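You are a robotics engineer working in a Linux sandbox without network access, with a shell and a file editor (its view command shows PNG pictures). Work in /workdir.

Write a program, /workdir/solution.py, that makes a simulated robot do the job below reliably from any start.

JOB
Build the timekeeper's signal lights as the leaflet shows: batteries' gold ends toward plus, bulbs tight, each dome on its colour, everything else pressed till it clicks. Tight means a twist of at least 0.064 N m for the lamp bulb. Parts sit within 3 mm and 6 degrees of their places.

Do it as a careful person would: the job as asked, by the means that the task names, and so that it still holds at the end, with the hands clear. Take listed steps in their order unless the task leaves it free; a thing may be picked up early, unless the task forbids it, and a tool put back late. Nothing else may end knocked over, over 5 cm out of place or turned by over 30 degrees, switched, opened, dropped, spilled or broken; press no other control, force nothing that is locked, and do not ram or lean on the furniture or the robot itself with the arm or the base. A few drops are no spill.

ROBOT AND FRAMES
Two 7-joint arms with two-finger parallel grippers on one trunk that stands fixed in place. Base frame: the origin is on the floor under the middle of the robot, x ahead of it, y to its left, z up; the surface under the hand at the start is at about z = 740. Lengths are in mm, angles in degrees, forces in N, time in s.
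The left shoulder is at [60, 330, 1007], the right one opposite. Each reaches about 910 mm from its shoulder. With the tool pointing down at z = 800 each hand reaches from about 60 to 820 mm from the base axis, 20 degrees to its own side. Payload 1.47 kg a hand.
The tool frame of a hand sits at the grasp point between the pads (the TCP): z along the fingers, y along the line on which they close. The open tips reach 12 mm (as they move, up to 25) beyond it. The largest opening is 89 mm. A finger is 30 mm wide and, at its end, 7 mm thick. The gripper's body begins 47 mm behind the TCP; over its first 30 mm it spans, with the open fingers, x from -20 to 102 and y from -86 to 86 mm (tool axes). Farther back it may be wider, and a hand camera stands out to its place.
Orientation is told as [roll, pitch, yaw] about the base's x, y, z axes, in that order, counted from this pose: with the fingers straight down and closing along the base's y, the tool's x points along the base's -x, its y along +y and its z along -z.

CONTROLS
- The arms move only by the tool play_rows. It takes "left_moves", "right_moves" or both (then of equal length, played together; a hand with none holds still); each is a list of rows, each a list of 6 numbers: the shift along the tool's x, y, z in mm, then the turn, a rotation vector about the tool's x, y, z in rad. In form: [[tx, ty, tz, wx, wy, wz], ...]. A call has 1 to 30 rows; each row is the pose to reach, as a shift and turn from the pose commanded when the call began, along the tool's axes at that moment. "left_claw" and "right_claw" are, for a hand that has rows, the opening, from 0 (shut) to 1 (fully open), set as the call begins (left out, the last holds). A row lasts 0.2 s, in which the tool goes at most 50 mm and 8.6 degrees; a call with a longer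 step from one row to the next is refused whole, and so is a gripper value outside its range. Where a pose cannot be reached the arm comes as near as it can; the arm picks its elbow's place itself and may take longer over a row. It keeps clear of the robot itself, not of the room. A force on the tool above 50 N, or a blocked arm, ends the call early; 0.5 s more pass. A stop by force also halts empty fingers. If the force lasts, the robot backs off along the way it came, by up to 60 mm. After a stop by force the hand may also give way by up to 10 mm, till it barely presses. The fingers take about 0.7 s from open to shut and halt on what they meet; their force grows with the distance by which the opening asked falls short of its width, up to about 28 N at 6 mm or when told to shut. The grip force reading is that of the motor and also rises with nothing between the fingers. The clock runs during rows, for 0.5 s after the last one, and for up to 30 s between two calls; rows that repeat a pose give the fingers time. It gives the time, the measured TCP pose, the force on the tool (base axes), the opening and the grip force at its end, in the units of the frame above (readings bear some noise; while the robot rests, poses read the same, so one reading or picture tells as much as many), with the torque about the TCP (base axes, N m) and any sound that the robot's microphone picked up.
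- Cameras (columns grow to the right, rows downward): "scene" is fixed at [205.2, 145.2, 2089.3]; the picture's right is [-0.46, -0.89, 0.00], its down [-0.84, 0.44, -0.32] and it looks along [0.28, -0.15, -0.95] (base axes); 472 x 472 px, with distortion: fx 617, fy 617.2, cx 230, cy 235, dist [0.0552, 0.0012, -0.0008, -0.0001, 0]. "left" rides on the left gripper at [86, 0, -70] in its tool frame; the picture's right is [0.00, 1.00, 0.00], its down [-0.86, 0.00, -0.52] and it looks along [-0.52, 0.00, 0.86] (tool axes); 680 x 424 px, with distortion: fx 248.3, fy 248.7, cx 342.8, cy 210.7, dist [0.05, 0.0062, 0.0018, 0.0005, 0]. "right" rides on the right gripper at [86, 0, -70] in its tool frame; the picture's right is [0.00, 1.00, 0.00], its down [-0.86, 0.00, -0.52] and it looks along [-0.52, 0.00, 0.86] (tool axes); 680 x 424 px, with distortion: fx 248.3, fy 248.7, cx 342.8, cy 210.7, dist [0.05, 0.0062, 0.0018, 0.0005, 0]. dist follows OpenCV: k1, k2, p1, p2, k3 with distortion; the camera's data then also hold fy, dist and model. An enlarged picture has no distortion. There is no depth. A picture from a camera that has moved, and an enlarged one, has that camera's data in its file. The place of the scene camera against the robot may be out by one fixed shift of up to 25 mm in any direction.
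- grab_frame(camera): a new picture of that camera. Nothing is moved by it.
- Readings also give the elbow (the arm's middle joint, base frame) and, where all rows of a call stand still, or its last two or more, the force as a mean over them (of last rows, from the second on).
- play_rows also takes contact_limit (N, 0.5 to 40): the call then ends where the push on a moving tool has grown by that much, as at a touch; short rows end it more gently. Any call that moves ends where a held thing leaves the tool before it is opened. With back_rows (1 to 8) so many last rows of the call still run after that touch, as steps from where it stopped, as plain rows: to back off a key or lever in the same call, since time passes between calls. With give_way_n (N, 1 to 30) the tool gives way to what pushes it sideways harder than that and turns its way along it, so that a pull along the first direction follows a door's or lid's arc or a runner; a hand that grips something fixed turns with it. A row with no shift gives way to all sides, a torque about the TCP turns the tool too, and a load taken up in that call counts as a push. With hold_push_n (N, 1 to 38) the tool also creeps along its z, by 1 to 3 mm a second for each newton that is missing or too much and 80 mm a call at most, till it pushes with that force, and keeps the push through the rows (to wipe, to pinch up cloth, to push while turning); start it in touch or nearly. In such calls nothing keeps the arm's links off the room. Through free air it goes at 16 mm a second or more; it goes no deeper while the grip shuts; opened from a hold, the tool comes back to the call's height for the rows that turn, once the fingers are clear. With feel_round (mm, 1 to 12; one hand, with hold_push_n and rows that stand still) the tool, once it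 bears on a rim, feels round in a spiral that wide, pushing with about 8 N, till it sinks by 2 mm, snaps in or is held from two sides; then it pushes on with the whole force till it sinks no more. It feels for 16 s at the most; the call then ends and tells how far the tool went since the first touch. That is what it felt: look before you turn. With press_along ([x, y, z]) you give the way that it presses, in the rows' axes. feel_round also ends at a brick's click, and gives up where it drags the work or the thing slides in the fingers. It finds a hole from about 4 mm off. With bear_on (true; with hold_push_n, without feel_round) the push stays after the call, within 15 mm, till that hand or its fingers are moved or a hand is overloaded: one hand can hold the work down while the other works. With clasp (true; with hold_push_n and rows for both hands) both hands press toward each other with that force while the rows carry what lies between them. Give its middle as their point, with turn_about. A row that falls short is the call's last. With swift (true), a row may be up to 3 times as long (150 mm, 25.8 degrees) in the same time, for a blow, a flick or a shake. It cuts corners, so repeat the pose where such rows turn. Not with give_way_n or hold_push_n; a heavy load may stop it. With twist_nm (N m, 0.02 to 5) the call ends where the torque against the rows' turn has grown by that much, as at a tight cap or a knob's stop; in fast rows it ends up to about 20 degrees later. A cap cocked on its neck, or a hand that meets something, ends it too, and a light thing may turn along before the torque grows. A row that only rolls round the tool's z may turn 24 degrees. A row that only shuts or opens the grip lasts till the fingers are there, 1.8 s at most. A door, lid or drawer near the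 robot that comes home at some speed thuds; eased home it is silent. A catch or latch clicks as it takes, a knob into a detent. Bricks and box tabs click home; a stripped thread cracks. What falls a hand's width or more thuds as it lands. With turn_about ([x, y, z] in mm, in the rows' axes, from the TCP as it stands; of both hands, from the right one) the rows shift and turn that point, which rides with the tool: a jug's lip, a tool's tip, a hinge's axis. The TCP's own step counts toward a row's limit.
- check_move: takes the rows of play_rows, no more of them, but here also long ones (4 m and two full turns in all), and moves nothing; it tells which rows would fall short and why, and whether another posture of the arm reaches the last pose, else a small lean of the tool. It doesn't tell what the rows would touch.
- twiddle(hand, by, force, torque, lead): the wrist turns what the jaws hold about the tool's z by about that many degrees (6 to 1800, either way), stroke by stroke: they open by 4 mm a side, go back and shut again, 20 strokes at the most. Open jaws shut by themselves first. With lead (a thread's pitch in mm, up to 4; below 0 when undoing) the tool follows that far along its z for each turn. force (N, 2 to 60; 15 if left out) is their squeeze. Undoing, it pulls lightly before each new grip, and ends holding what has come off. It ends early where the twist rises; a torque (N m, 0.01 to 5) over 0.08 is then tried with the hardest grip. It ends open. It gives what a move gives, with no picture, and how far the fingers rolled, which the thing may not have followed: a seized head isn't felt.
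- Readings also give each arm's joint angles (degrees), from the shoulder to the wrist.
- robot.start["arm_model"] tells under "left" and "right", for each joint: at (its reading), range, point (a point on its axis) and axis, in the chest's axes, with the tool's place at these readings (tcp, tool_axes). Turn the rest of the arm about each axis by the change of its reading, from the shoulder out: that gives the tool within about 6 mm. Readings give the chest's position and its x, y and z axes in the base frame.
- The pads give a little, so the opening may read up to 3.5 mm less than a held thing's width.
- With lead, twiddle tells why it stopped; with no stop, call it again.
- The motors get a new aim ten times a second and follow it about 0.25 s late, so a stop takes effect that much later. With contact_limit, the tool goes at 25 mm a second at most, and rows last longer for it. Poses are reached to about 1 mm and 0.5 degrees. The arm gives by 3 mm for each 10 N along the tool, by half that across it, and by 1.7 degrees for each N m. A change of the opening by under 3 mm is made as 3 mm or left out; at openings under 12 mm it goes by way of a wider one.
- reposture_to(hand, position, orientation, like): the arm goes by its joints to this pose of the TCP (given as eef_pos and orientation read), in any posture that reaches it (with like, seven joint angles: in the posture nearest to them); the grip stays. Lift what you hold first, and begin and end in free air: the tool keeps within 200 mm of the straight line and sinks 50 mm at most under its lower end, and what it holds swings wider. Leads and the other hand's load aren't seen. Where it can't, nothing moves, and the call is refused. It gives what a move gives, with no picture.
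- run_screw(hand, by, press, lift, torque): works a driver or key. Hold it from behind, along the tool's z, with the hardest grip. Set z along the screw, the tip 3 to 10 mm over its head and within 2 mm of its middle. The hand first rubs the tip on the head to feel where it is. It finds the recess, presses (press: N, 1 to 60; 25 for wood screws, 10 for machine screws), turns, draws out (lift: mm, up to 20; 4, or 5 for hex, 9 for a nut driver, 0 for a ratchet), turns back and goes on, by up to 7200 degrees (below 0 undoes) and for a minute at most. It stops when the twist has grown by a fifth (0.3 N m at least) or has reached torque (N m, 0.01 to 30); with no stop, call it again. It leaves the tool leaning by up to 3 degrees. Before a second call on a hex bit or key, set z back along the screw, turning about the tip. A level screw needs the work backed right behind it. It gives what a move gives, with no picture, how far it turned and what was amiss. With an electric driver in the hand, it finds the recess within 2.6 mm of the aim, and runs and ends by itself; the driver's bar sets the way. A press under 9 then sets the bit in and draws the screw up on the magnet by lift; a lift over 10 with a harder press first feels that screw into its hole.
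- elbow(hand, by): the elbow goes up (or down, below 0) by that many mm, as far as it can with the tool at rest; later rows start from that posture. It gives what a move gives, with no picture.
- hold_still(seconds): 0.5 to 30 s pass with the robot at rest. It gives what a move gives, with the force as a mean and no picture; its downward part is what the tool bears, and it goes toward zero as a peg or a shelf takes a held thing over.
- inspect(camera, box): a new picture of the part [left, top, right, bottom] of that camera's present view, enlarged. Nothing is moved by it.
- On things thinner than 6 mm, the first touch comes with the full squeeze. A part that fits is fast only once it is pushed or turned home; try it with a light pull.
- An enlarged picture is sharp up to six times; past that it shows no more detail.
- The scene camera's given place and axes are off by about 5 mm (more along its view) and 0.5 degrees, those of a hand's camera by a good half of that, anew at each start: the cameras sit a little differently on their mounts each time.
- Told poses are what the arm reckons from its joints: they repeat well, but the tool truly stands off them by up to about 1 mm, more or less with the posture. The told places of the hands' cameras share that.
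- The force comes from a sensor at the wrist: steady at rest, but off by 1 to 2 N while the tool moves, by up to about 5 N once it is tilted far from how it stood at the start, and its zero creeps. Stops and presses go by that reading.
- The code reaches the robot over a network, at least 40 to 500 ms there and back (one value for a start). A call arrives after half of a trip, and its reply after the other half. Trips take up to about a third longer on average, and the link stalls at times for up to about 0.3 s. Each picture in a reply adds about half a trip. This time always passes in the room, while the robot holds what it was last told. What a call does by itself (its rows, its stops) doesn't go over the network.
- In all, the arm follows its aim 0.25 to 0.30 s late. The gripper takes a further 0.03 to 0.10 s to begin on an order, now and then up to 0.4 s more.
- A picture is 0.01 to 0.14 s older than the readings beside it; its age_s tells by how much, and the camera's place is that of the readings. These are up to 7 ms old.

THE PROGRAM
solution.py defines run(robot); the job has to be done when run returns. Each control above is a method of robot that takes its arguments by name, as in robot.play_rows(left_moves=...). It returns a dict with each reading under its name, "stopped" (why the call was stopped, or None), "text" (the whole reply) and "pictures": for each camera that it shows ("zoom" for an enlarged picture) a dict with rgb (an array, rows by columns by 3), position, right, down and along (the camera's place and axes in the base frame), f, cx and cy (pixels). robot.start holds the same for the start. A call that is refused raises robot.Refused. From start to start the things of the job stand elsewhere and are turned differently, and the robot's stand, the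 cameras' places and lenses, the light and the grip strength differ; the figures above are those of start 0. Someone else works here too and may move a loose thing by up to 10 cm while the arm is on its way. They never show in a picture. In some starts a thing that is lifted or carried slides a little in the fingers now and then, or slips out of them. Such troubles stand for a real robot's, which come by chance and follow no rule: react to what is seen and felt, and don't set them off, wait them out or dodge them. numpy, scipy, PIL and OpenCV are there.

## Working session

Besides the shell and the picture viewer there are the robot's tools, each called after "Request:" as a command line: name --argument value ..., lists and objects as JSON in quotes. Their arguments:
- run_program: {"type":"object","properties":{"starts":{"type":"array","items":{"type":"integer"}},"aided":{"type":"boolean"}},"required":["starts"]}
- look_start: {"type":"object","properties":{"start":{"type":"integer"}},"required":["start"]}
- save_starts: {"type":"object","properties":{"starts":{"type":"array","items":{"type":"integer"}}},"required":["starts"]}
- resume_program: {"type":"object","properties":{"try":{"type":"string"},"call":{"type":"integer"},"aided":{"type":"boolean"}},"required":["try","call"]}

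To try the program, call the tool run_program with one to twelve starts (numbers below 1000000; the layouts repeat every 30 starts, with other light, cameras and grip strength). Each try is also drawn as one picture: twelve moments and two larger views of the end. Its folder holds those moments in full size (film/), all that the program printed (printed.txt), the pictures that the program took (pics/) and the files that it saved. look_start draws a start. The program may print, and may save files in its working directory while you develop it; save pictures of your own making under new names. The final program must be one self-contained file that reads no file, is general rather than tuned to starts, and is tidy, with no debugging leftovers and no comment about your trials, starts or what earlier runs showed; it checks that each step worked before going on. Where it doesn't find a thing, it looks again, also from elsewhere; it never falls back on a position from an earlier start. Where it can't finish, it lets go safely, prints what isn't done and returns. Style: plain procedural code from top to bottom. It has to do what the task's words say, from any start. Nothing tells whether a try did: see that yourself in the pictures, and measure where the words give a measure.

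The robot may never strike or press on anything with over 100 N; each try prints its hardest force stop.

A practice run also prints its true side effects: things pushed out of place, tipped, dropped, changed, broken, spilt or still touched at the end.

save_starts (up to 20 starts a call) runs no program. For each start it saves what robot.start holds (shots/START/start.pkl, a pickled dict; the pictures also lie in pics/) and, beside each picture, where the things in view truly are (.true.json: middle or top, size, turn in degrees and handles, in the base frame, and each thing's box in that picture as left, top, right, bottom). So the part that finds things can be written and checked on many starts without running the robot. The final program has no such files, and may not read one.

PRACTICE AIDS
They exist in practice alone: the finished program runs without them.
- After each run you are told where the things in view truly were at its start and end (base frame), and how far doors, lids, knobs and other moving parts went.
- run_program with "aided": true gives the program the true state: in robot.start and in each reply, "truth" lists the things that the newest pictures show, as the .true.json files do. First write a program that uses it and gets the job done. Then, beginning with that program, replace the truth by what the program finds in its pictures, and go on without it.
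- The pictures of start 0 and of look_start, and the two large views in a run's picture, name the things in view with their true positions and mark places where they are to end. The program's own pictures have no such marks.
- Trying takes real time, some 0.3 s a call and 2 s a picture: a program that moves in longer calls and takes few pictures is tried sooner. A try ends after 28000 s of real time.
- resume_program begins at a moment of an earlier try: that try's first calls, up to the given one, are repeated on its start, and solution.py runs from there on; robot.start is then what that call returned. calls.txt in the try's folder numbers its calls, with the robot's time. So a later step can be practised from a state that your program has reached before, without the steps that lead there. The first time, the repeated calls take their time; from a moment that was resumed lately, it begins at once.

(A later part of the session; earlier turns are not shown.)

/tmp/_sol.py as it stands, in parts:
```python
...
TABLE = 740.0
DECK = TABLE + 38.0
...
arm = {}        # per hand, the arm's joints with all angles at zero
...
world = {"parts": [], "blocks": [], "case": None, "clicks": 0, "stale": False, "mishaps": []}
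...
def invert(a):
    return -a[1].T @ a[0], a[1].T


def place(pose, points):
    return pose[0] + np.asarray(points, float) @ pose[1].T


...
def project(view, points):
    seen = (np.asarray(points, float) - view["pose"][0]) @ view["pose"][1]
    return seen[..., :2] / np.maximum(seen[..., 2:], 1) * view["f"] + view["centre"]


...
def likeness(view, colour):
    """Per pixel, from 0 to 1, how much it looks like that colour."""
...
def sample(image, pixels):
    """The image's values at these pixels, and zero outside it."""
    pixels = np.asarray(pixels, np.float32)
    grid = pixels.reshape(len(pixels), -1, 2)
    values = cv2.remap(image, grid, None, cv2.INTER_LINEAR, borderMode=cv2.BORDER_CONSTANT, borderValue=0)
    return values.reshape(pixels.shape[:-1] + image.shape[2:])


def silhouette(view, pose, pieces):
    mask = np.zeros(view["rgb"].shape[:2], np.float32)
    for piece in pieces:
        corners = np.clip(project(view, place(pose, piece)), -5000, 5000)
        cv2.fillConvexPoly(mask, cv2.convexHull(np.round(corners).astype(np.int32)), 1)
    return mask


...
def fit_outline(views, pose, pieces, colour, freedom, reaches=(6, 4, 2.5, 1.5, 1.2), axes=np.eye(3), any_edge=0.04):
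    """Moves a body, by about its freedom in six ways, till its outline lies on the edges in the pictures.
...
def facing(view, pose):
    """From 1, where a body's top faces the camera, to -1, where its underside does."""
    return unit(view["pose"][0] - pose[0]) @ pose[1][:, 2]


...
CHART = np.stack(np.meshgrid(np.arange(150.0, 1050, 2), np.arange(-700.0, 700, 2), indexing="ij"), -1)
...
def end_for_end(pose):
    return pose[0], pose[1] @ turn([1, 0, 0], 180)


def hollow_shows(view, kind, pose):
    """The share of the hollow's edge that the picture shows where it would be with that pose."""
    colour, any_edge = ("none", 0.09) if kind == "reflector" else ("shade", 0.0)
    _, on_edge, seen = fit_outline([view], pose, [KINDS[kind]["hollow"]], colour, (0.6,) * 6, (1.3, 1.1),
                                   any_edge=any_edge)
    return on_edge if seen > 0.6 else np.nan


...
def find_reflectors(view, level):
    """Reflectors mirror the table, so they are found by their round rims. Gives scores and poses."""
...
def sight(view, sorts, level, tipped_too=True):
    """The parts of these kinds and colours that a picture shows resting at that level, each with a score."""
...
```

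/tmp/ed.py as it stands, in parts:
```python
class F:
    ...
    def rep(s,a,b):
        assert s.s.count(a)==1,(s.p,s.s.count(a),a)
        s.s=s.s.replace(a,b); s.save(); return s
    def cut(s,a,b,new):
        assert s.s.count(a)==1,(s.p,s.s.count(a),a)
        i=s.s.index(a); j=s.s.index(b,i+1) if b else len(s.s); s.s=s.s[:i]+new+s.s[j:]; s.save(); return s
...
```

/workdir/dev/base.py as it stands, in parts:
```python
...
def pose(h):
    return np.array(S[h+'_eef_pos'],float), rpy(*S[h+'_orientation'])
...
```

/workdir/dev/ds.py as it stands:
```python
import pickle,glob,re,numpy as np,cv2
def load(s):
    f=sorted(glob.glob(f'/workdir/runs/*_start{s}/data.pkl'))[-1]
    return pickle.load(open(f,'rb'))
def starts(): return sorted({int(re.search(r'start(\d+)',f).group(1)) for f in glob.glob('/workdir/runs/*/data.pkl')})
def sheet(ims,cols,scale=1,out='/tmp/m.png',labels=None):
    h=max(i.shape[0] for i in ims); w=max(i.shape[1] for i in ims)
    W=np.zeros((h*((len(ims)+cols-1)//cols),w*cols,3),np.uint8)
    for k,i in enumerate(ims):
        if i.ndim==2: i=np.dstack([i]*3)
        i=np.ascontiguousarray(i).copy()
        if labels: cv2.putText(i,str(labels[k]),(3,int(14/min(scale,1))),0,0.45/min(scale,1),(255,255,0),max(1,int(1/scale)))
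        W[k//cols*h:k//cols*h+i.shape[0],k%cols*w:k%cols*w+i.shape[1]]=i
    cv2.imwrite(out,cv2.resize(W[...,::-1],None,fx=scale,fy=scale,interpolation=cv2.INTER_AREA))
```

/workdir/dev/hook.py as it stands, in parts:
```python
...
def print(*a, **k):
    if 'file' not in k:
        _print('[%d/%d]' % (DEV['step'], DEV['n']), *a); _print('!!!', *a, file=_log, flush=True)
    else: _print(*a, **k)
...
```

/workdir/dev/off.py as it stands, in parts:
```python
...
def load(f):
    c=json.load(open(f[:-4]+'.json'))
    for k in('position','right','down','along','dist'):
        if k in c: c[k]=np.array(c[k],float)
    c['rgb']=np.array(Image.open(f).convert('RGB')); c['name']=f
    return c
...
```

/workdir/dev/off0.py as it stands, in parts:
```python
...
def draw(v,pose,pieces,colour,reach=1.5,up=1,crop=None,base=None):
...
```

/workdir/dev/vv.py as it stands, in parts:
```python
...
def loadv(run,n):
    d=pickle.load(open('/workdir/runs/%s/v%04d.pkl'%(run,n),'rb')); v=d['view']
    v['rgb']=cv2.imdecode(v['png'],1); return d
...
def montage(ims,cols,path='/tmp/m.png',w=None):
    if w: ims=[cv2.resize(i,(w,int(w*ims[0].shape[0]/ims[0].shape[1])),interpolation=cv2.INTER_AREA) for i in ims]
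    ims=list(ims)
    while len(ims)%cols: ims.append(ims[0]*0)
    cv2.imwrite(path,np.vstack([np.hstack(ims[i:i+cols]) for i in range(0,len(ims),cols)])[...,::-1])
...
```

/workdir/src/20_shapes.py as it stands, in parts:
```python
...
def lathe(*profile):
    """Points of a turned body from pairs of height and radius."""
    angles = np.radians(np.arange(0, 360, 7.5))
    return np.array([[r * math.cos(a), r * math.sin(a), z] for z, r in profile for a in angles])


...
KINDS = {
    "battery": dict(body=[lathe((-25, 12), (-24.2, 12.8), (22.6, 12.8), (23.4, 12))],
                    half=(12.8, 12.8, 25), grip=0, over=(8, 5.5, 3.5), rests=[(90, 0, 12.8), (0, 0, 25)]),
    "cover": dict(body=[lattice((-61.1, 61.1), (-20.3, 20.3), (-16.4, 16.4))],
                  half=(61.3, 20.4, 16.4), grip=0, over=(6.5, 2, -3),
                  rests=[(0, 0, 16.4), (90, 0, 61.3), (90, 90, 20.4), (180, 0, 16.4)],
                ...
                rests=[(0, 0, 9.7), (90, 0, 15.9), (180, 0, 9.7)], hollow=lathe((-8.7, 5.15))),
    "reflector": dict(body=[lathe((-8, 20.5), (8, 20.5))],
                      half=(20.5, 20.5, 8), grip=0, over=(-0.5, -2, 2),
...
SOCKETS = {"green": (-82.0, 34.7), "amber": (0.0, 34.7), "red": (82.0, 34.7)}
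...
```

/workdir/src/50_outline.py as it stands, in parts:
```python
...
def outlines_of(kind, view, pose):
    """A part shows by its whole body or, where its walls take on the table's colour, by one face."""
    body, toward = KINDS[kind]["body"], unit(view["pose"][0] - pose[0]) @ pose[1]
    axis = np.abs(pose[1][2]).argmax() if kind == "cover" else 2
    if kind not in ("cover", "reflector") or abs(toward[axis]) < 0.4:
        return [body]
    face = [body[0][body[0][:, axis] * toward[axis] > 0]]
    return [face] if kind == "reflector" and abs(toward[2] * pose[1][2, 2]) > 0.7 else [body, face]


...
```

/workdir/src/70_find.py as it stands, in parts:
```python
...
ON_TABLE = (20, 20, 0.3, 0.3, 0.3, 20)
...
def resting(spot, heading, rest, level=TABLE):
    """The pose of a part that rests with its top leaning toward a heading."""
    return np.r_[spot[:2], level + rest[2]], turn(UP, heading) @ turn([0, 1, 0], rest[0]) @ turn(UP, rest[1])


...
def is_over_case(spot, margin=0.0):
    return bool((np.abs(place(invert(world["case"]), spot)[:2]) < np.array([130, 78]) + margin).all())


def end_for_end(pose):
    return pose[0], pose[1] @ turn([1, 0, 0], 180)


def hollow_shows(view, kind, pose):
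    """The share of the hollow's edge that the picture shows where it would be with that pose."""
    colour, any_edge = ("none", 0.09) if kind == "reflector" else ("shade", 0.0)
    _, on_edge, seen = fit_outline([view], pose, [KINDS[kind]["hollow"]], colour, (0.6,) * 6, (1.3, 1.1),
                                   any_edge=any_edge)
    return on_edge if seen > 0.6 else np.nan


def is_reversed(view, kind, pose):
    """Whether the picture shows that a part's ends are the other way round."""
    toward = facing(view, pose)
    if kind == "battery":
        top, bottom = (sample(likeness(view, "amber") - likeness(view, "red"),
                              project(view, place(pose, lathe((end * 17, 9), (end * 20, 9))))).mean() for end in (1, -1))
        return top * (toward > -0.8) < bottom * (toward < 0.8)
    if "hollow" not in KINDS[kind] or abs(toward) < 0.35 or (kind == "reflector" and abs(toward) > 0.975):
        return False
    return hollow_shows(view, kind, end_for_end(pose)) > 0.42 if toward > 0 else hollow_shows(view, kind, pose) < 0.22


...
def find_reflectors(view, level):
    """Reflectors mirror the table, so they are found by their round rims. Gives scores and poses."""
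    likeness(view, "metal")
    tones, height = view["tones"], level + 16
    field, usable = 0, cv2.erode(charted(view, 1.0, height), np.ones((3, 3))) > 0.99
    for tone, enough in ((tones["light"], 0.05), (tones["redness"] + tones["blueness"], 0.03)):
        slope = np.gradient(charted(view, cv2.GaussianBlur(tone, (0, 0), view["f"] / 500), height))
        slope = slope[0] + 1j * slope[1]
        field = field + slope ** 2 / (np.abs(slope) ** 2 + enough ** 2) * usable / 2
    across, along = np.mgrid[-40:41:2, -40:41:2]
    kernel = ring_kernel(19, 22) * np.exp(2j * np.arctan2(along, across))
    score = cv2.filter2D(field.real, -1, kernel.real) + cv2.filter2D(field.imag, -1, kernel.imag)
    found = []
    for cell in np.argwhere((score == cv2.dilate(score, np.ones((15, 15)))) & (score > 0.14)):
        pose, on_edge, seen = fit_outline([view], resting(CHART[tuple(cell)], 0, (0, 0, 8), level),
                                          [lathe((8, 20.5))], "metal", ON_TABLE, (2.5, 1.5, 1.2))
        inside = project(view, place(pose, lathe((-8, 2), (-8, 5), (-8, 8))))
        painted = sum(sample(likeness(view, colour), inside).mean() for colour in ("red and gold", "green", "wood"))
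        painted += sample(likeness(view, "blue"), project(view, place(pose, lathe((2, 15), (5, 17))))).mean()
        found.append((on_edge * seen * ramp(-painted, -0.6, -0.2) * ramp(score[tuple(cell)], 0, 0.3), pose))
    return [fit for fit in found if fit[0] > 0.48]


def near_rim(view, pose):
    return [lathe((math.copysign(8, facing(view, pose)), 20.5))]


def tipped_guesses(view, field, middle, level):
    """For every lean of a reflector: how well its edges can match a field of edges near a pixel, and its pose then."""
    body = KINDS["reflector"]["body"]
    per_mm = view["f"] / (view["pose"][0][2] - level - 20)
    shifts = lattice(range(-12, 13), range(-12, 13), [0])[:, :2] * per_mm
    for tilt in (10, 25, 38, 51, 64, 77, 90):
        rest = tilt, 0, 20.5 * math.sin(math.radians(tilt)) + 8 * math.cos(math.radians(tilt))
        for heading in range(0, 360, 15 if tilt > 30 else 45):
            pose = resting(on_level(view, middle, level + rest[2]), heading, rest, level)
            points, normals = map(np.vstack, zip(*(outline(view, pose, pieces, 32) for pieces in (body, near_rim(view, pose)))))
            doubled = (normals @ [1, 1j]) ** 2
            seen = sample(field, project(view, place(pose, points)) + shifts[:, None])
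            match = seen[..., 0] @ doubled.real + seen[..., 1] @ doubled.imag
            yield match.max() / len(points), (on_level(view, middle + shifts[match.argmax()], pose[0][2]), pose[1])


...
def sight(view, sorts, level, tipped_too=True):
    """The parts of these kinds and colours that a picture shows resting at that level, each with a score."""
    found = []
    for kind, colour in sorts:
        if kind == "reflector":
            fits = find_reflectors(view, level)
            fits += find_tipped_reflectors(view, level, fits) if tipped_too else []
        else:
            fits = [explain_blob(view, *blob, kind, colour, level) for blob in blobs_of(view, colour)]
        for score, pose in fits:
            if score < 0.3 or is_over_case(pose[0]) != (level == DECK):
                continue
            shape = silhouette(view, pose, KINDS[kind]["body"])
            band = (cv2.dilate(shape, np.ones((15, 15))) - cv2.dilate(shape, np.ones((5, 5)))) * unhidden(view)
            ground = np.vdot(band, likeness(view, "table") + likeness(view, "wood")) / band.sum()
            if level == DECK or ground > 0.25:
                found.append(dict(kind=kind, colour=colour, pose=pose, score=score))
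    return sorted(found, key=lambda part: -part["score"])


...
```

```bash
cd /workdir; cat dev/vv.py dev/b_loc.py dev/t_sight.py dev/ed.py dev/b_chart.py; python3 dev/vv.py 023 2 6:606 6:559 13:472 13:483
```

```text
exec(open('/workdir/dev/off0.py').read())
def loadv(run,n):
    d=pickle.load(open('/workdir/runs/%s/v%04d.pkl'%(run,n),'rb')); v=d['view']
    v['rgb']=cv2.imdecode(v['png'],1); return d
def label(im,t):
    im=np.ascontiguousarray(im); cv2.putText(im,t,(3,14),0,0.5,(255,255,0),1); return im
def montage(ims,cols,path='/tmp/m.png',w=None):
    if w: ims=[cv2.resize(i,(w,int(w*ims[0].shape[0]/ims[0].shape[1])),interpolation=cv2.INTER_AREA) for i in ims]
    ims=list(ims)
    while len(ims)%cols: ims.append(ims[0]*0)
    cv2.imwrite(path,np.vstack([np.hstack(ims[i:i+cols]) for i in range(0,len(ims),cols)])[...,::-1])
if __name__=='__main__':
    ims=[]
    for a in sys.argv[3:]:
        r,n=a.split(':'); 
        if '_' not in r: r=sys.argv[1]+'_start'+r
        d=loadv(r,int(n)); ims.append(label(cv2.resize(d['view']['rgb'],(453,283),interpolation=cv2.INTER_AREA),a+' '+d['who']+'/'+d['by']))
    montage(ims,int(sys.argv[2]))
__name__='x'
exec(open('/workdir/dev/vv.py').read())
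rows=[]
for pat in sys.argv[1:]:
  for f in sorted(glob.glob('/workdir/runs/%s/v*.pkl'%pat)):
    d=pickle.load(open(f,'rb')); r=f.split('/')[-2]
    if d['who']!='locate': continue
    S=sorted(glob.glob('/workdir/runs/%s/state*.pkl'%r))
    if not S: continue
    world.update(pickle.load(open(S[0],'rb'))['world']); world['parts']=d['parts']; world['case']=d['case']; part=d['part']
    v=loadv(r,d['n'])['view']; t0=time.time()
    p=find_again(v,part)
    c=[t for t in d['truth'] if t['name'].split()[-1]==part['kind'] and (part['kind']!='dome' or part['colour'] in t['name'])]
    t=min(c,key=lambda t:np.linalg.norm((p or part['pose'])[0]-t['centre'])) if c else None
    if p is None: print(r,d['n'],part['kind'],'NONE believed',part['pose'][0],'%.2f'%part['score'],t and (t['centre'],t['tilt'])); continue
    p,e,_=fit_loose([v],part,p,(3,2,1.2)); tilt=angle_between(p[1][:,2],UP)
    if t is None: print(r,d['n'],part['kind'],'no truth',p[0],tilt,e); continue
    err=p[0]-t['centre']; rows.append((np.linalg.norm(err),time.time()-t0))
    if np.linalg.norm(err)>3 or e<.6 or (part['kind']!='battery' and abs(tilt-t['tilt'])>8): print(r,d['n'],part['kind'],'err',err,'tilt %d/%d'%(tilt,t['tilt']),'edge %.2f'%e)
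print(len(rows),np.percentile(rows,[50,90,100],axis=0).T)
__name__='x'
exec(open('/workdir/dev/vv.py').read())
SORTS=list(dict.fromkeys(s[:2] for s in STEPS))
def world_at(r,d):
    st=pickle.load(open(sorted(glob.glob('/workdir/runs/%s/state*.pkl'%r))[0],'rb')); world.update(st['world']); world['parts']=d['parts']; world['case']=d['case']; arm.update(st['arm'])
for a in sys.argv[1:]:
    r,kind,ns=a.split(':'); r=r.replace('/','_start'); lo,hi=([int(x) for x in ns.split('-')]*2)[:2]
    for f in sorted(glob.glob('/workdir/runs/%s/v*.pkl'%r)):
        n=int(f[-8:-4])
        if not lo<=n<=hi: continue
        d=loadv(r,n); world_at(r,d); world['parts']=[p for p in world['parts'] if p['seat'] or p['kind']!=kind]; update_case([d['view']]) if d['who']=='survey' else 0; t0=time.time()
        S=[p for lv in(TABLE,DECK) for p in sight(d['view'],[s for s in SORTS if s[0]==kind],lv)]
        print(r,n,d['who'],[(t['centre'],t['tilt']) for t in d['truth'] if t['name'].split()[-1]==kind and not is_over_case(np.array(t['centre']))],'|',['%s t%d %.2f'%(p['pose'][0].round(),angle_between(p['pose'][1][:,2],UP),p['score']) for p in S],'%.1fs'%(time.time()-t0))
class F:
    def __init__(s,p): s.p='/workdir/'+p; s.s=open(s.p).read()
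    def rep(s,a,b):
        assert s.s.count(a)==1,(s.p,s.s.count(a),a)
        s.s=s.s.replace(a,b); s.save(); return s
    def cut(s,a,b,new):
        assert s.s.count(a)==1,(s.p,s.s.count(a),a)
        i=s.s.index(a); j=s.s.index(b,i+1) if b else len(s.s); s.s=s.s[:i]+new+s.s[j:]; s.save(); return s
    def save(s): open(s.p,'w').write(s.s)
_main=__name__; __name__='x'
exec(open('/workdir/dev/vv.py').read())
__name__=_main
from multiprocessing import Pool
def groups(pats):
    out=[]
    for pat in pats:
        for r in sorted(glob.glob('/workdir/runs/'+pat)):
            g=[]
            for f in sorted(glob.glob(r+'/v*.pkl')):
                d=pickle.load(open(f,'rb'))
                if d['who']=='survey':
                    g.append(d['n'])
                    if len(g)==6: out.append((r.split('/')[-1],g)); g=[]
                else: g=[]
    return out
def one(job):
    r,ns=job; D=[loadv(r,n) for n in ns]; st=pickle.load(open(sorted(glob.glob('/workdir/runs/%s/state*.pkl'%r))[0],'rb'))
    world.update(st['world']); arm.update(st['arm']); world['parts']=D[0]['parts']; t0=time.time()
    views=[corrected(d['view'],st['mount'][d['view']['hand']]) for d in D]
    if ns[0]>30: update_case(views)
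    else: world['parts']=[]
    chart_table(views); T={}
    for d in D:
        for t in d['truth']:
            if t['name'] in NAMES: T[(t['name'],tuple(np.round(np.array(t['centre'])/25)))]=t
    T=list(T.values()); o=[]; used=set()
    for m in world['parts']:
        near=[(np.linalg.norm((m['pose'][0]-t['centre'])[:2]),i) for i,t in enumerate(T) if NAMES[t['name']]==m['kind'] and (m['kind']!='dome' or m['colour'] in t['name'])]
        e,i=min(near or [(99,0)])
        if m['seat']: used.add(i); continue
        if e>14: o.append('FALSE %s %s %.2f'%(m['kind'],m['pose'][0].round(),m['score']))
        else:
            used|={j for x,j in near if x<14}; a=angle_between(m['pose'][1][:,2],UP); tt=T[i]['tilt']; f=lambda a:min(a,180-a)
            if m['kind']!='battery' and abs(f(a)-f(tt))>15: o.append('TILT %s %d/%d'%(m['kind'],a,tt))
    o+=['MISS %s %s t%d'%(T[i]['name'],T[i]['centre'],T[i]['tilt']) for i in range(len(T)) if i not in used]
    return r,ns[0],o,time.time()-t0
G=groups(sys.argv[1:]); ts=[]
with Pool(2) as p:
    for r,n,o,t in p.imap(one,G):
        ts.append(t)
        if o: print(r,n,o,flush=True)
print(len(G),'groups; time',np.percentile(ts,[50,100]))
```

View /tmp/m.png

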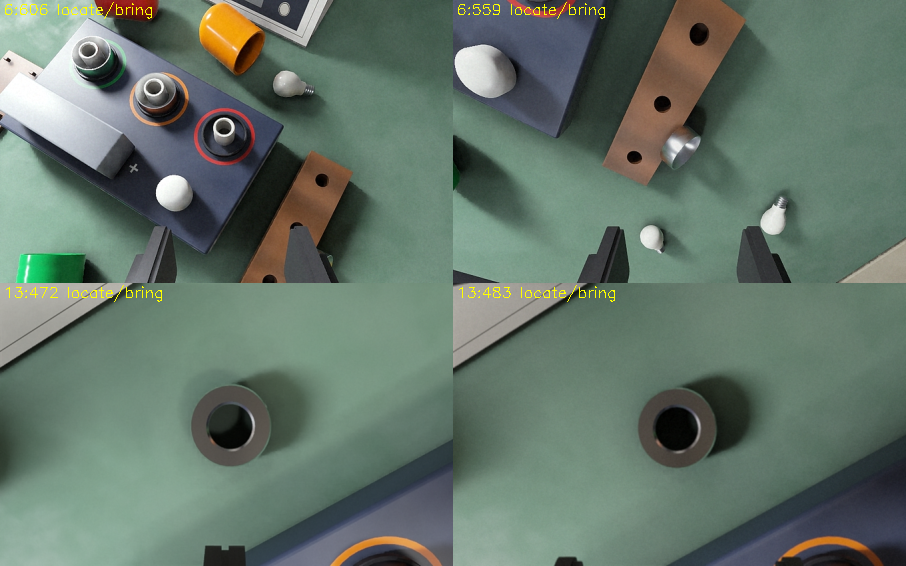

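```bash
cd /workdir; cat dev/off0.py; cat > /tmp/t1.py <<'EOF'
__name__='x'
exec(open('/workdir/dev/vv.py').read())
def world_at(r,d):
    st=pickle.load(open(sorted(glob.glob('/workdir/runs/%s/state*.pkl'%r))[0],'rb')); world.update(st['world']); world['parts']=d['parts']; world['case']=d['case']; arm.update(st['arm'])
for r,n,lv in (('023_start13',472,TABLE),('023_start13',483,TABLE),('023_start6',606,DECK)):
    d=loadv(r,n); world_at(r,d); v=d['view']
    print(r,n,[(t['centre'],t['tilt']) for t in d['truth'] if 'reflector' in t['name']], d['part']['pose'][0])
    F=find_reflectors(v,lv)
    for s,p in F:
        print(' ',round(s,2),p[0],'facing %.3f'%facing(v,p),'hollow',hollow_shows(v,'reflector',end_for_end(p)))
        for c in ('blue','metal','grey','table','shade'):
            print('     ',c,[round(float(sample(likeness(v,c),project(v,place(p,lathe((z,rr))))).mean()),2) for z,rr in ((-8,5),(-8,10),(-4,13),(2,15),(5,17),(8,19),(8,23))])
    print(' sight',[(x['score'],x['pose'][0]) for x in sight(v,[('reflector','metal')],lv)])
EOF
python3 /tmp/t1.py
```

```text
import glob,pickle,time,sys
sys.path.insert(0,'/workdir/dev')
for _f in sorted(glob.glob('/workdir/src/[1-9]*.py')): pass
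_src=''.join(open(f).read() for f in sorted(glob.glob('/workdir/src/[1-9]*.py')))
open('/tmp/_sol.py','w').write(_src)
exec(compile(_src,'/tmp/_sol.py','exec'))
from ds import *
np.set_printoptions(precision=2,suppress=True,linewidth=190)
NAMES={'thick battery':'battery','battery cover':'cover','button cap':'cap','lamp reflector':'reflector','lamp bulb':'bulb','green dome':'dome','amber dome':'dome','red dome':'dome'}
def true_pose(t):
    k=NAMES[t['name']]; c=np.array(t['centre'],float); y=t['yaw']
    if k=='battery': R=turn(UP,y)@turn([0,1,0],90-t['tilt'])
    elif k in('bulb','dome') and t['tilt']>0: R=turn(UP,y)@turn([0,1,0],-t['tilt'])
    else: R=turn(UP,y)
    return c,R
def true_case(T):
    c=[t for t in T if t['name']=='signal case'][0]
    return (np.array(c['centre'][:2]+[0.]),turn(UP,c['yaw']))
def calibrated(s):
    d=load(s); case,m=pickle.load(open('/workdir/dev/cal.pkl','rb'))[s]
    for x in d['data']: x['view']=corrected(x['view'],m[x['view']['hand']])
    world['case']=case; mount.update(m)
    return d
COL={'thick battery':'red and gold','battery cover':'white','button cap':'white','lamp reflector':'grey','lamp bulb':'grey','green dome':'green','amber dome':'amber','red dome':'red'}
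def draw(v,pose,pieces,colour,reach=1.5,up=1,crop=None,base=None):
    im=cv2.resize(v['rgb'] if base is None else base,None,fx=up,fy=up,interpolation=cv2.INTER_LINEAR).copy()
    pts,n,e,w,sc=find_edges(v,pose,pieces,colour,reach)
    U=lambda p:tuple(int(x) for x in np.round((p+.5)*up-.5))
    for p,q,k in zip(project(v,place(pose,pts)),e,w):
        cv2.circle(im,U(q),1,(255,255,0) if k>.5 else(255,0,255),-1); cv2.circle(im,U(p),0,(0,0,255),-1)
    if crop:
        c=np.array(U(project(v,pose[0]))); h=crop*up//2; im=np.pad(im,((h,h),(h,h),(0,0)))
        c=np.clip(c,0,[im.shape[1]-2*h,im.shape[0]-2*h]); im=im[c[1]:c[1]+2*h,c[0]:c[0]+2*h]
    return im
023_start13 472 [([658.0, 14.0, 786.0], 0), ([657.0, -68.0, 786.0], 0), ([764.0, -44.0, 748.0], 180)] [765.81 -43.53 747.97]
  0.54 [763.65 -44.02 747.96] facing 1.000 hollow 0.6700561221651482
      blue [0.0, 0.0, 0.0, 0.0, 0.0, 0.0, 0.0]
      metal [0.33, 0.36, 0.96, 1.0, 1.0, 0.76, 0.11]
      grey [0.13, 0.17, 0.99, 1.0, 1.0, 0.7, 0.0]
      table [0.97, 0.88, 0.0, 0.0, 0.0, 0.33, 1.0]
      shade [0.93, 0.94, 0.51, 0.54, 0.54, 0.5, 0.45]
 sight [(np.float64(0.5356770557712263), array([763.65, -44.02, 747.96]))]
023_start13 483 [([658.0, 14.0, 786.0], 0), ([657.0, -68.0, 786.0], 0), ([764.0, -44.0, 748.0], 180)] [764.13 -45.35 747.3 ]
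 sight []
023_start6 606 [([630.0, 137.0, 786.0], 0), ([633.0, 219.0, 786.0], 0), ([555.0, -91.0, 761.0], 55)] [622.44  47.   786.02]
  0.49 [623.28  44.38 786.  ] facing 0.919 hollow 0.23173380446614028
      blue [0.01, 0.03, 0.12, 0.1, 0.04, 0.05, 0.01]
      metal [0.82, 0.78, 0.77, 0.77, 0.77, 0.76, 0.88]
      grey [0.94, 0.88, 0.83, 0.84, 0.88, 0.85, 0.54]
      table [0.0, 0.0, 0.0, 0.0, 0.0, 0.0, 0.0]
      shade [0.8, 0.66, 0.69, 0.66, 0.69, 0.73, 0.77]
  0.91 [629.36 135.35 786.05] facing 0.818 hollow 0.8258094943643828
      blue [0.0, 0.0, 0.0, 0.0, 0.0, 0.0, 0.0]
      metal [1.0, 1.0, 1.0, 1.0, 1.0, 1.0, 0.91]
      grey [1.0, 0.98, 0.9, 1.0, 1.0, 1.0, 0.56]
      table [0.0, 0.0, 0.0, 0.0, 0.0, 0.0, 0.0]
      shade [0.52, 0.51, 0.49, 0.39, 0.32, 0.24, 0.51]
 sight [(np.float64(0.914346773331326), array([629.36, 135.35, 786.05])), (np.float64(0.5274612032480962), array([620.6 ,  45.63, 798.3 ])), (np.float64(0.4872890909063312), array([623.28,  44.38, 786.  ]))]
```

```bash
cd /workdir; cp -r src dev/src_ctx6; cat > /tmp/e.py <<'EOF'
exec(open('/workdir/dev/ed.py').read())
F('src/70_find.py').cut('''        inside = project(view, place(pose, lathe((-8, 2), (-8, 5), (-8, 8))))''','''        found.append((on_edge * seen''','''        floor = project(view, place(pose, lathe((-8, 2), (-8, 5), (-8, 8))))
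        wall = project(view, place(pose, lathe((2, 15), (5, 17))))
        painted = sum(sample(likeness(view, colour), pixels).mean()
                      for colour, pixels in (("red and gold", floor), ("wood", floor), ("green", wall), ("blue", wall)))
''').rep('''def end_for_end(pose):''','''def is_at_socket(spot):
    return np.linalg.norm(place(invert(world["case"]), spot)[:2] - list(SOCKETS.values()), axis=1).min() < 15


def end_for_end(pose):''').rep('''            if score < 0.3 or is_over_case(pose[0]) != (level == DECK):
''','''            least = 0.65 if is_at_socket(pose[0]) else 0.3      # An empty socket looks much like a part.
            if score < least or is_over_case(pose[0]) != (level == DECK):
''')
EOF
python3 /tmp/e.py; python3 /tmp/t1.py | grep -v '^      '; (python3 dev/b_chart.py '021_*' '023_*' > /tmp/bchart.txt 2>&1 &) ; sleep 560; cat /tmp/bchart.txt
```

```text
023_start13 472 [([658.0, 14.0, 786.0], 0), ([657.0, -68.0, 786.0], 0), ([764.0, -44.0, 748.0], 180)] [765.81 -43.53 747.97]
  0.54 [763.65 -44.02 747.96] facing 1.000 hollow 0.6700561221651482
 sight [(np.float64(0.5356770557712263), array([763.65, -44.02, 747.96]))]
023_start13 483 [([658.0, 14.0, 786.0], 0), ([657.0, -68.0, 786.0], 0), ([764.0, -44.0, 748.0], 180)] [764.13 -45.35 747.3 ]
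 sight []
023_start6 606 [([630.0, 137.0, 786.0], 0), ([633.0, 219.0, 786.0], 0), ([555.0, -91.0, 761.0], 55)] [622.44  47.   786.02]
  0.49 [623.28  44.38 786.  ] facing 0.919 hollow 0.23173380446614028
  0.91 [629.36 135.35 786.05] facing 0.818 hollow 0.8258094943643828
 sight [(np.float64(0.914346773331326), array([629.36, 135.35, 786.05]))]
multiprocessing.pool.RemoteTraceback: 
"""
Traceback (most recent call last):
  File "/workdir/dev/b_chart.py", line 23, in one
    chart_table(views); T={}
    ~~~~~~~~~~~^^^^^^^
  File "/tmp/_sol.py", line 1219, in chart_table
    for part in agreed([part for view in views for part in sight(view, sorts, level, tipped_too)]):
                                                           ~~~~~^^^^^^^^^^^^^^^^^^^^^^^^^^^^^^^^
  File "/tmp/_sol.py", line 972, in sight
    least = 0.65 if is_at_socket(pose[0]) else 0.3      # An empty socket looks much like a part.
                                 ~~~~^^^
TypeError: 'NoneType' object is not subscriptable
"""

The above exception was the direct cause of the following exception:

Traceback (most recent call last):
  File "/workdir/dev/b_chart.py", line 40, in <module>
    for r,n,o,t in p.imap(one,G):
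                   ~~~~~~^^^^^^^
TypeError: 'NoneType' object is not subscriptable
```

```bash
cd /workdir; cat > /tmp/e.py <<'EOF'
exec(open('/workdir/dev/ed.py').read())
F('src/70_find.py').cut('''            least = 0.65 if''','''            shape = silhouette(view, pose, KINDS[kind]["body"])''','''            if score < 0.3 or is_over_case(pose[0]) != (level == DECK):
                continue
            if score < 0.65 and is_at_socket(pose[0]):      # An empty socket looks much like a part.
                continue
''')
EOF
python3 /tmp/e.py; cat > /tmp/t2.py <<'EOF'
__name__='x'
exec(open('/workdir/dev/vv.py').read())
ims=[]
for r,n,lv in (('023_start13',472,TABLE),('023_start13',483,TABLE)):
    d=loadv(r,n); v=d['view']
    for rad in (20.5,19.5,18.5,17.5):
        pose,e,s=fit_outline([v],resting([764,-44],0,(0,0,8)),[lathe((8,rad))],'metal',ON_TABLE,(2.5,1.5,1.2))
        print(n,rad,pose[0],e,s)
    pose,e,s=fit_outline([v],resting([764,-44],0,(0,0,8)),[lathe((8,20.5))],'metal',ON_TABLE,(2.5,1.5,1.2))
    ims.append(draw(v,pose,[lathe((8,20.5))],'metal',up=3,crop=160))
montage(ims,2)
EOF
python3 /tmp/t2.py
```

```text
472 20.5 [763.65 -44.02 747.96] 0.5356770557712263 1.0
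472 19.5 [764.37 -44.65 748.13] 0.9673197046297903 1.0
472 18.5 [763.83 -43.53 748.02] 0.3732210113204483 1.0
472 17.5 [763.28 -42.65 748.01] 0.28717617006316737 1.0
483 20.5 [763.99 -43.46 747.98] 0.3617606622033301 1.0
483 19.5 [764.03 -43.75 748.03] 0.8575255782178862 1.0
483 18.5 [765.17 -43.75 748.02] 0.4115312029714891 1.0
483 17.5 [763.16 -46.47 748.01] 0.34595636529354057 1.0
```

View /tmp/m.png

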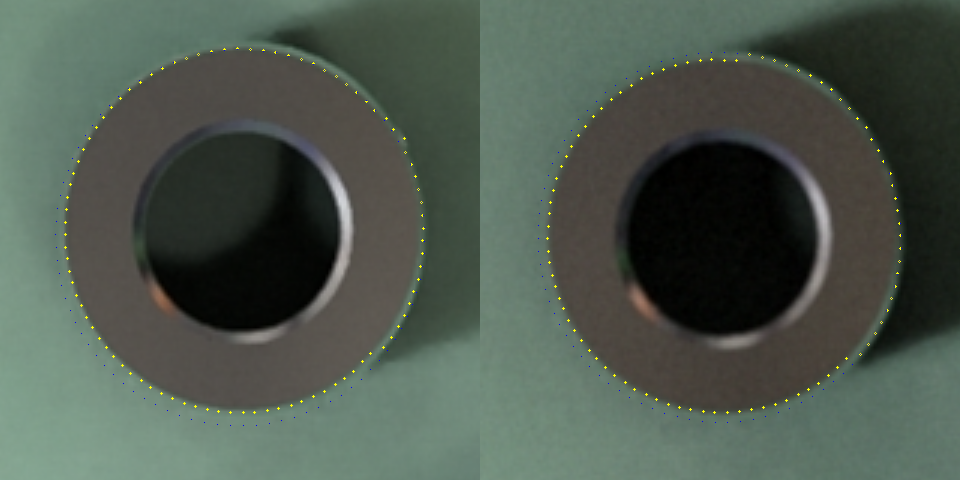

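```bash
cd /workdir; cat > /tmp/t3.py <<'EOF'
__name__='x'
exec(open('/workdir/dev/vv.py').read())
rows=[]
for f in sorted(glob.glob('/workdir/runs/0[12][0-9]*/v*.pkl')):
    r=f.split('/')[-2]
    if r<'018': continue
    d=pickle.load(open(f,'rb'))
    if d['who'] not in('locate','survey','take'): continue
    if d['who']!='survey' and (d['part'] is None or d['part']['kind']!='reflector'): continue
    v=None
    for t in d['truth']:
        if 'reflector' not in t['name'] or t['centre'][2]>749 or t['tilt'] not in (0,180): continue
        if t['tilt']==0 and (d['who']=='survey' and np.random.rand()>.1): continue
        v=v or loadv(r,d['n'])['view']
        if d['who']=='survey' and d['n']<30: continue
        p=resting(np.array(t['centre']),0,(0,0,8))
        o=[]
        for rad in (20.5,19.5):
            q,e,s=fit_outline([v],p,[lathe((8,rad))],'metal',ON_TABLE,(2.5,1.5,1.2)); o.append(e)
        if s<.9: continue
        rows.append((t['tilt'],d['who'],o[0],o[1],facing(v,p),r,d['n']))
for who in('locate','take','survey'):
    A=np.array([x[2:5] for x in rows if x[0]==0 and x[1]==who]); 
    if len(A): print(who,len(A),'upright pct of 20.5',np.percentile(A[:,0],[0,5,50]),'19.5',np.percentile(A[:,1],[50,95,100]),'diff',np.percentile(A[:,0]-A[:,1],[0,5,50]))
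for x in rows:
    if x[0]==180 or x[3]>x[2]: print(x[0],x[1],np.array(x[2:5]),x[5:])
EOF
python3 /tmp/t3.py
```

```text
locate 134 upright pct of 20.5 [0.69 0.94 0.99] 19.5 [0.47 0.56 0.74] diff [-0.05  0.38  0.52]
take 109 upright pct of 20.5 [0.65 0.74 0.96] 19.5 [0.51 0.61 0.77] diff [0.03 0.17 0.43]
survey 44 upright pct of 20.5 [0.79 0.86 0.98] 19.5 [0.67 0.76 0.89] diff [-0.1   0.16  0.29]
180 take [0.18 0.52 0.58] ('019_start13', 93)
0 survey [0.79 0.89 0.81] ('020_start10', 334)
0 locate [0.69 0.74 0.82] ('020_start12', 450)
180 survey [0.98 0.79 0.91] ('023_start13', 462)
180 survey [0.7  1.   0.84] ('023_start13', 469)
180 locate [0.54 0.97 1.  ] ('023_start13', 472)
180 take [0.43 0.99 0.94] ('023_start13', 479)
180 locate [0.36 0.86 1.  ] ('023_start13', 483)
180 locate [0.91 0.93 0.92] ('023_start13', 486)
180 take [0.53 0.55 0.62] ('023_start13', 491)
```

```bash
cd /workdir; cat > /tmp/e.py <<'EOF'
exec(open('/workdir/dev/ed.py').read())
F('src/20_shapes.py').rep('''body=[lathe((-8, 20.5), (8, 20.5))]''','''body=[lathe((-8, 19.5), (-7, 20.5), (8, 20.5))]''')
F('src/50_outline.py').rep('''    face = [body[0][body[0][:, axis] * toward[axis] > 0]]
''','''    face = [body[0][body[0][:, axis] * np.sign(toward[axis]) > KINDS[kind]["half"][axis] - 0.5]]
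''')
f=F('src/70_find.py')
f.cut('''def near_rim(view, pose):''','''def tipped_guesses''','')
f.rep('''def hollow_shows(view, kind, pose):''','''def near_rim(view, pose):
    """A reflector's rim on the camera's side; that of its underside is a little narrower."""
    return [lathe((8, 20.5) if facing(view, pose) > 0 else (-8, 19.5))]


def fit_rim(view, pose):
    return fit_outline([view], pose, near_rim(view, pose), "metal", ON_TABLE, (2.5, 1.5, 1.2))


def hollow_shows(view, kind, pose):''')
f.rep('''    if "hollow" not in KINDS[kind] or abs(toward) < 0.35 or (kind == "reflector" and abs(toward) > 0.975):
        return False
''','''    if kind == "reflector" and abs(toward) > 0.975:
        return fit_rim(view, end_for_end(pose))[1] > fit_rim(view, pose)[1] + 0.2
    if "hollow" not in KINDS[kind] or abs(toward) < 0.35:
        return False
''')
f.cut('''        pose, on_edge, seen = fit_outline([view], resting(CHART[tuple(cell)]''','''        painted = sum(''','''        upright = resting(CHART[tuple(cell)], 0, (0, 0, 8), level)
        pose, on_edge, seen = max(fit_rim(view, upright), fit_rim(view, end_for_end(upright)),
                                  key=lambda fit: fit[1] - 0.2 * (fit[0][1][2, 2] < 0))
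        floor = project(view, pose[0] + lathe((-8, 2), (-8, 5), (-8, 8)))
        wall = project(view, pose[0] + lathe((2, 15), (5, 17)))
''')
EOF
python3 /tmp/e.py; python3 /tmp/t1.py | grep -v '^      '; python3 dev/b_loc.py 023_start13 023_start6 023_start12 023_start5 '019_*'
```

```text
023_start13 472 [([658.0, 14.0, 786.0], 0), ([657.0, -68.0, 786.0], 0), ([764.0, -44.0, 748.0], 180)] [765.81 -43.53 747.97]
  0.95 [764.37 -44.63 748.13] facing -1.000 hollow 0.8014791337186773
 sight [(np.float64(0.9543487036808967), array([764.37, -44.63, 748.13]))]
023_start13 483 [([658.0, 14.0, 786.0], 0), ([657.0, -68.0, 786.0], 0), ([764.0, -44.0, 748.0], 180)] [764.13 -45.35 747.3 ]
  0.86 [764.03 -43.75 748.03] facing -1.000 hollow 0.9574206948280335
 sight [(np.float64(0.8566559332699515), array([764.03, -43.75, 748.03]))]
023_start6 606 [([630.0, 137.0, 786.0], 0), ([633.0, 219.0, 786.0], 0), ([555.0, -91.0, 761.0], 55)] [622.44  47.   786.02]
  0.49 [623.28  44.38 786.  ] facing 0.919 hollow 0.23173380446614028
  0.91 [629.36 135.35 786.05] facing 0.818 hollow 0.8258094943643828
 sight [(np.float64(0.914346773331326), array([629.36, 135.35, 786.05])), (np.float64(0.3048583207162626), array([554.59,  62.33, 796.63]))]
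023_start13 511 reflector err [ 2.06  1.3  -2.31] tilt 90/90 edge 0.86
023_start13 513 reflector err [ 2.3   1.79 -1.45] tilt 93/90 edge 0.92
023_start13 547 reflector err [ 2.3   0.73 -2.77] tilt 39/90 edge 0.86
023_start13 577 reflector err [ 2.36  3.05 -3.07] tilt 41/90 edge 0.87
023_start13 627 reflector err [ 2.18  2.   -1.6 ] tilt 93/90 edge 0.92
023_start6 378 reflector err [ -13.97 -133.62    1.54] tilt 62/55 edge 0.65
023_start6 406 reflector err [ 0.39 -2.64  1.93] tilt 59/55 edge 1.00
023_start6 480 reflector err [ 0.71 -2.76  1.25] tilt 60/55 edge 0.98
023_start6 490 reflector err [ 1.42 -2.8   1.94] tilt 58/55 edge 0.93
023_start6 516 reflector NONE believed [555.98 -93.7  747.99] 0.62 ([555.0, -91.0, 761.0], 55)
023_start6 537 reflector err [ 1.7  -6.33 -0.55] tilt 90/55 edge 0.85
023_start6 604 reflector NONE believed [622.44  47.   786.02] 0.60 ([630.0, 137.0, 786.0], 0)
023_start6 606 reflector err [ -9.67 -87.86   0.04] tilt 0/0 edge 0.81
023_start5 72 battery NONE believed [502.01 348.16 752.67] 0.68 ([468.0, 424.0, 753.0], 26)
91 [[  1.5    3.26 134.36]
 [  0.36   1.07   3.2 ]]
```

```bash
cd /workdir; (python3 dev/b_chart.py '021_*' '023_*' > /tmp/bchart.txt 2>&1 &) ; sleep 20; cat src/[1-9]*.py > /tmp/all.py; awk 'length>120{print FILENAME":"FNR": "length}' src/*.py; python3 - <<'EOF'
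import ast,re
s=open('/tmp/all.py').read()
t=ast.parse(s)
for n in t.body:
    names=[n.name] if isinstance(n,(ast.FunctionDef,ast.ClassDef)) else [x.id for x in n.targets] if isinstance(n,ast.Assign) else []
    for name in names:
        if len(re.findall(r'\b'+name+r'\b',s))<2: print('unused',name)
EOF
python3 -m pyflakes /tmp/all.py 2>&1 | head; sleep 500; cat /tmp/bchart.txt
```

```text
src/40_camera.py:43: 121
src/50_outline.py:151: 124
src/60_case.py:24: 122
src/60_case.py:45: 121
src/70_find.py:53: 121
src/70_find.py:172: 128
src/70_find.py:255: 122
src/90_job.py:103: 122
src/90_job.py:134: 122
src/90_job.py:218: 123
src/90_job.py:222: 122
src/90_job.py:339: 123
src/90_job.py:343: 124
python3.13: No module named pyflakes
023_start13 81 ['FALSE bulb [686.  65. 752.] 0.36', 'MISS lamp bulb [666.0, -472.0, 752.0] t76']
023_start13 110 ['FALSE bulb [431. 194. 752.] 0.31', 'MISS lamp bulb [666.0, -472.0, 752.0] t76']
023_start13 601 ['FALSE bulb [687.  65. 752.] 0.38', 'MISS lamp bulb [666.0, -472.0, 752.0] t76']
023_start5 206 ['FALSE cover [591. -79. 839.] 0.37', 'MISS battery cover [429.0, 569.0, 756.0] t180']
023_start5 223 ['FALSE cover [591. -80. 839.] 0.39', 'MISS battery cover [429.0, 569.0, 756.0] t180']
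023_start5 273 ['FALSE cover [425. 465. 801.] 0.48', 'MISS battery cover [429.0, 569.0, 756.0] t180']
023_start5 291 ['FALSE cover [425. 465. 801.] 0.45', 'MISS battery cover [429.0, 569.0, 756.0] t180']
023_start5 307 ['FALSE cover [643. -10. 839.] 0.41', 'MISS battery cover [429.0, 569.0, 756.0] t180']
023_start5 325 ['FALSE cover [645.  -8. 839.] 0.38', 'MISS battery cover [429.0, 569.0, 756.0] t180']
023_start6 300 ['TILT reflector 0/55']
023_start6 355 ['TILT reflector 0/55']
023_start6 384 ['TILT reflector 0/55']
023_start6 412 ['TILT reflector 0/55', 'TILT reflector 0/90']
023_start6 501 ['TILT reflector 179/55']
023_start6 521 ['TILT reflector 0/55']
023_start6 564 ['TILT reflector 0/55']
92 groups; time [12.   21.08]
```

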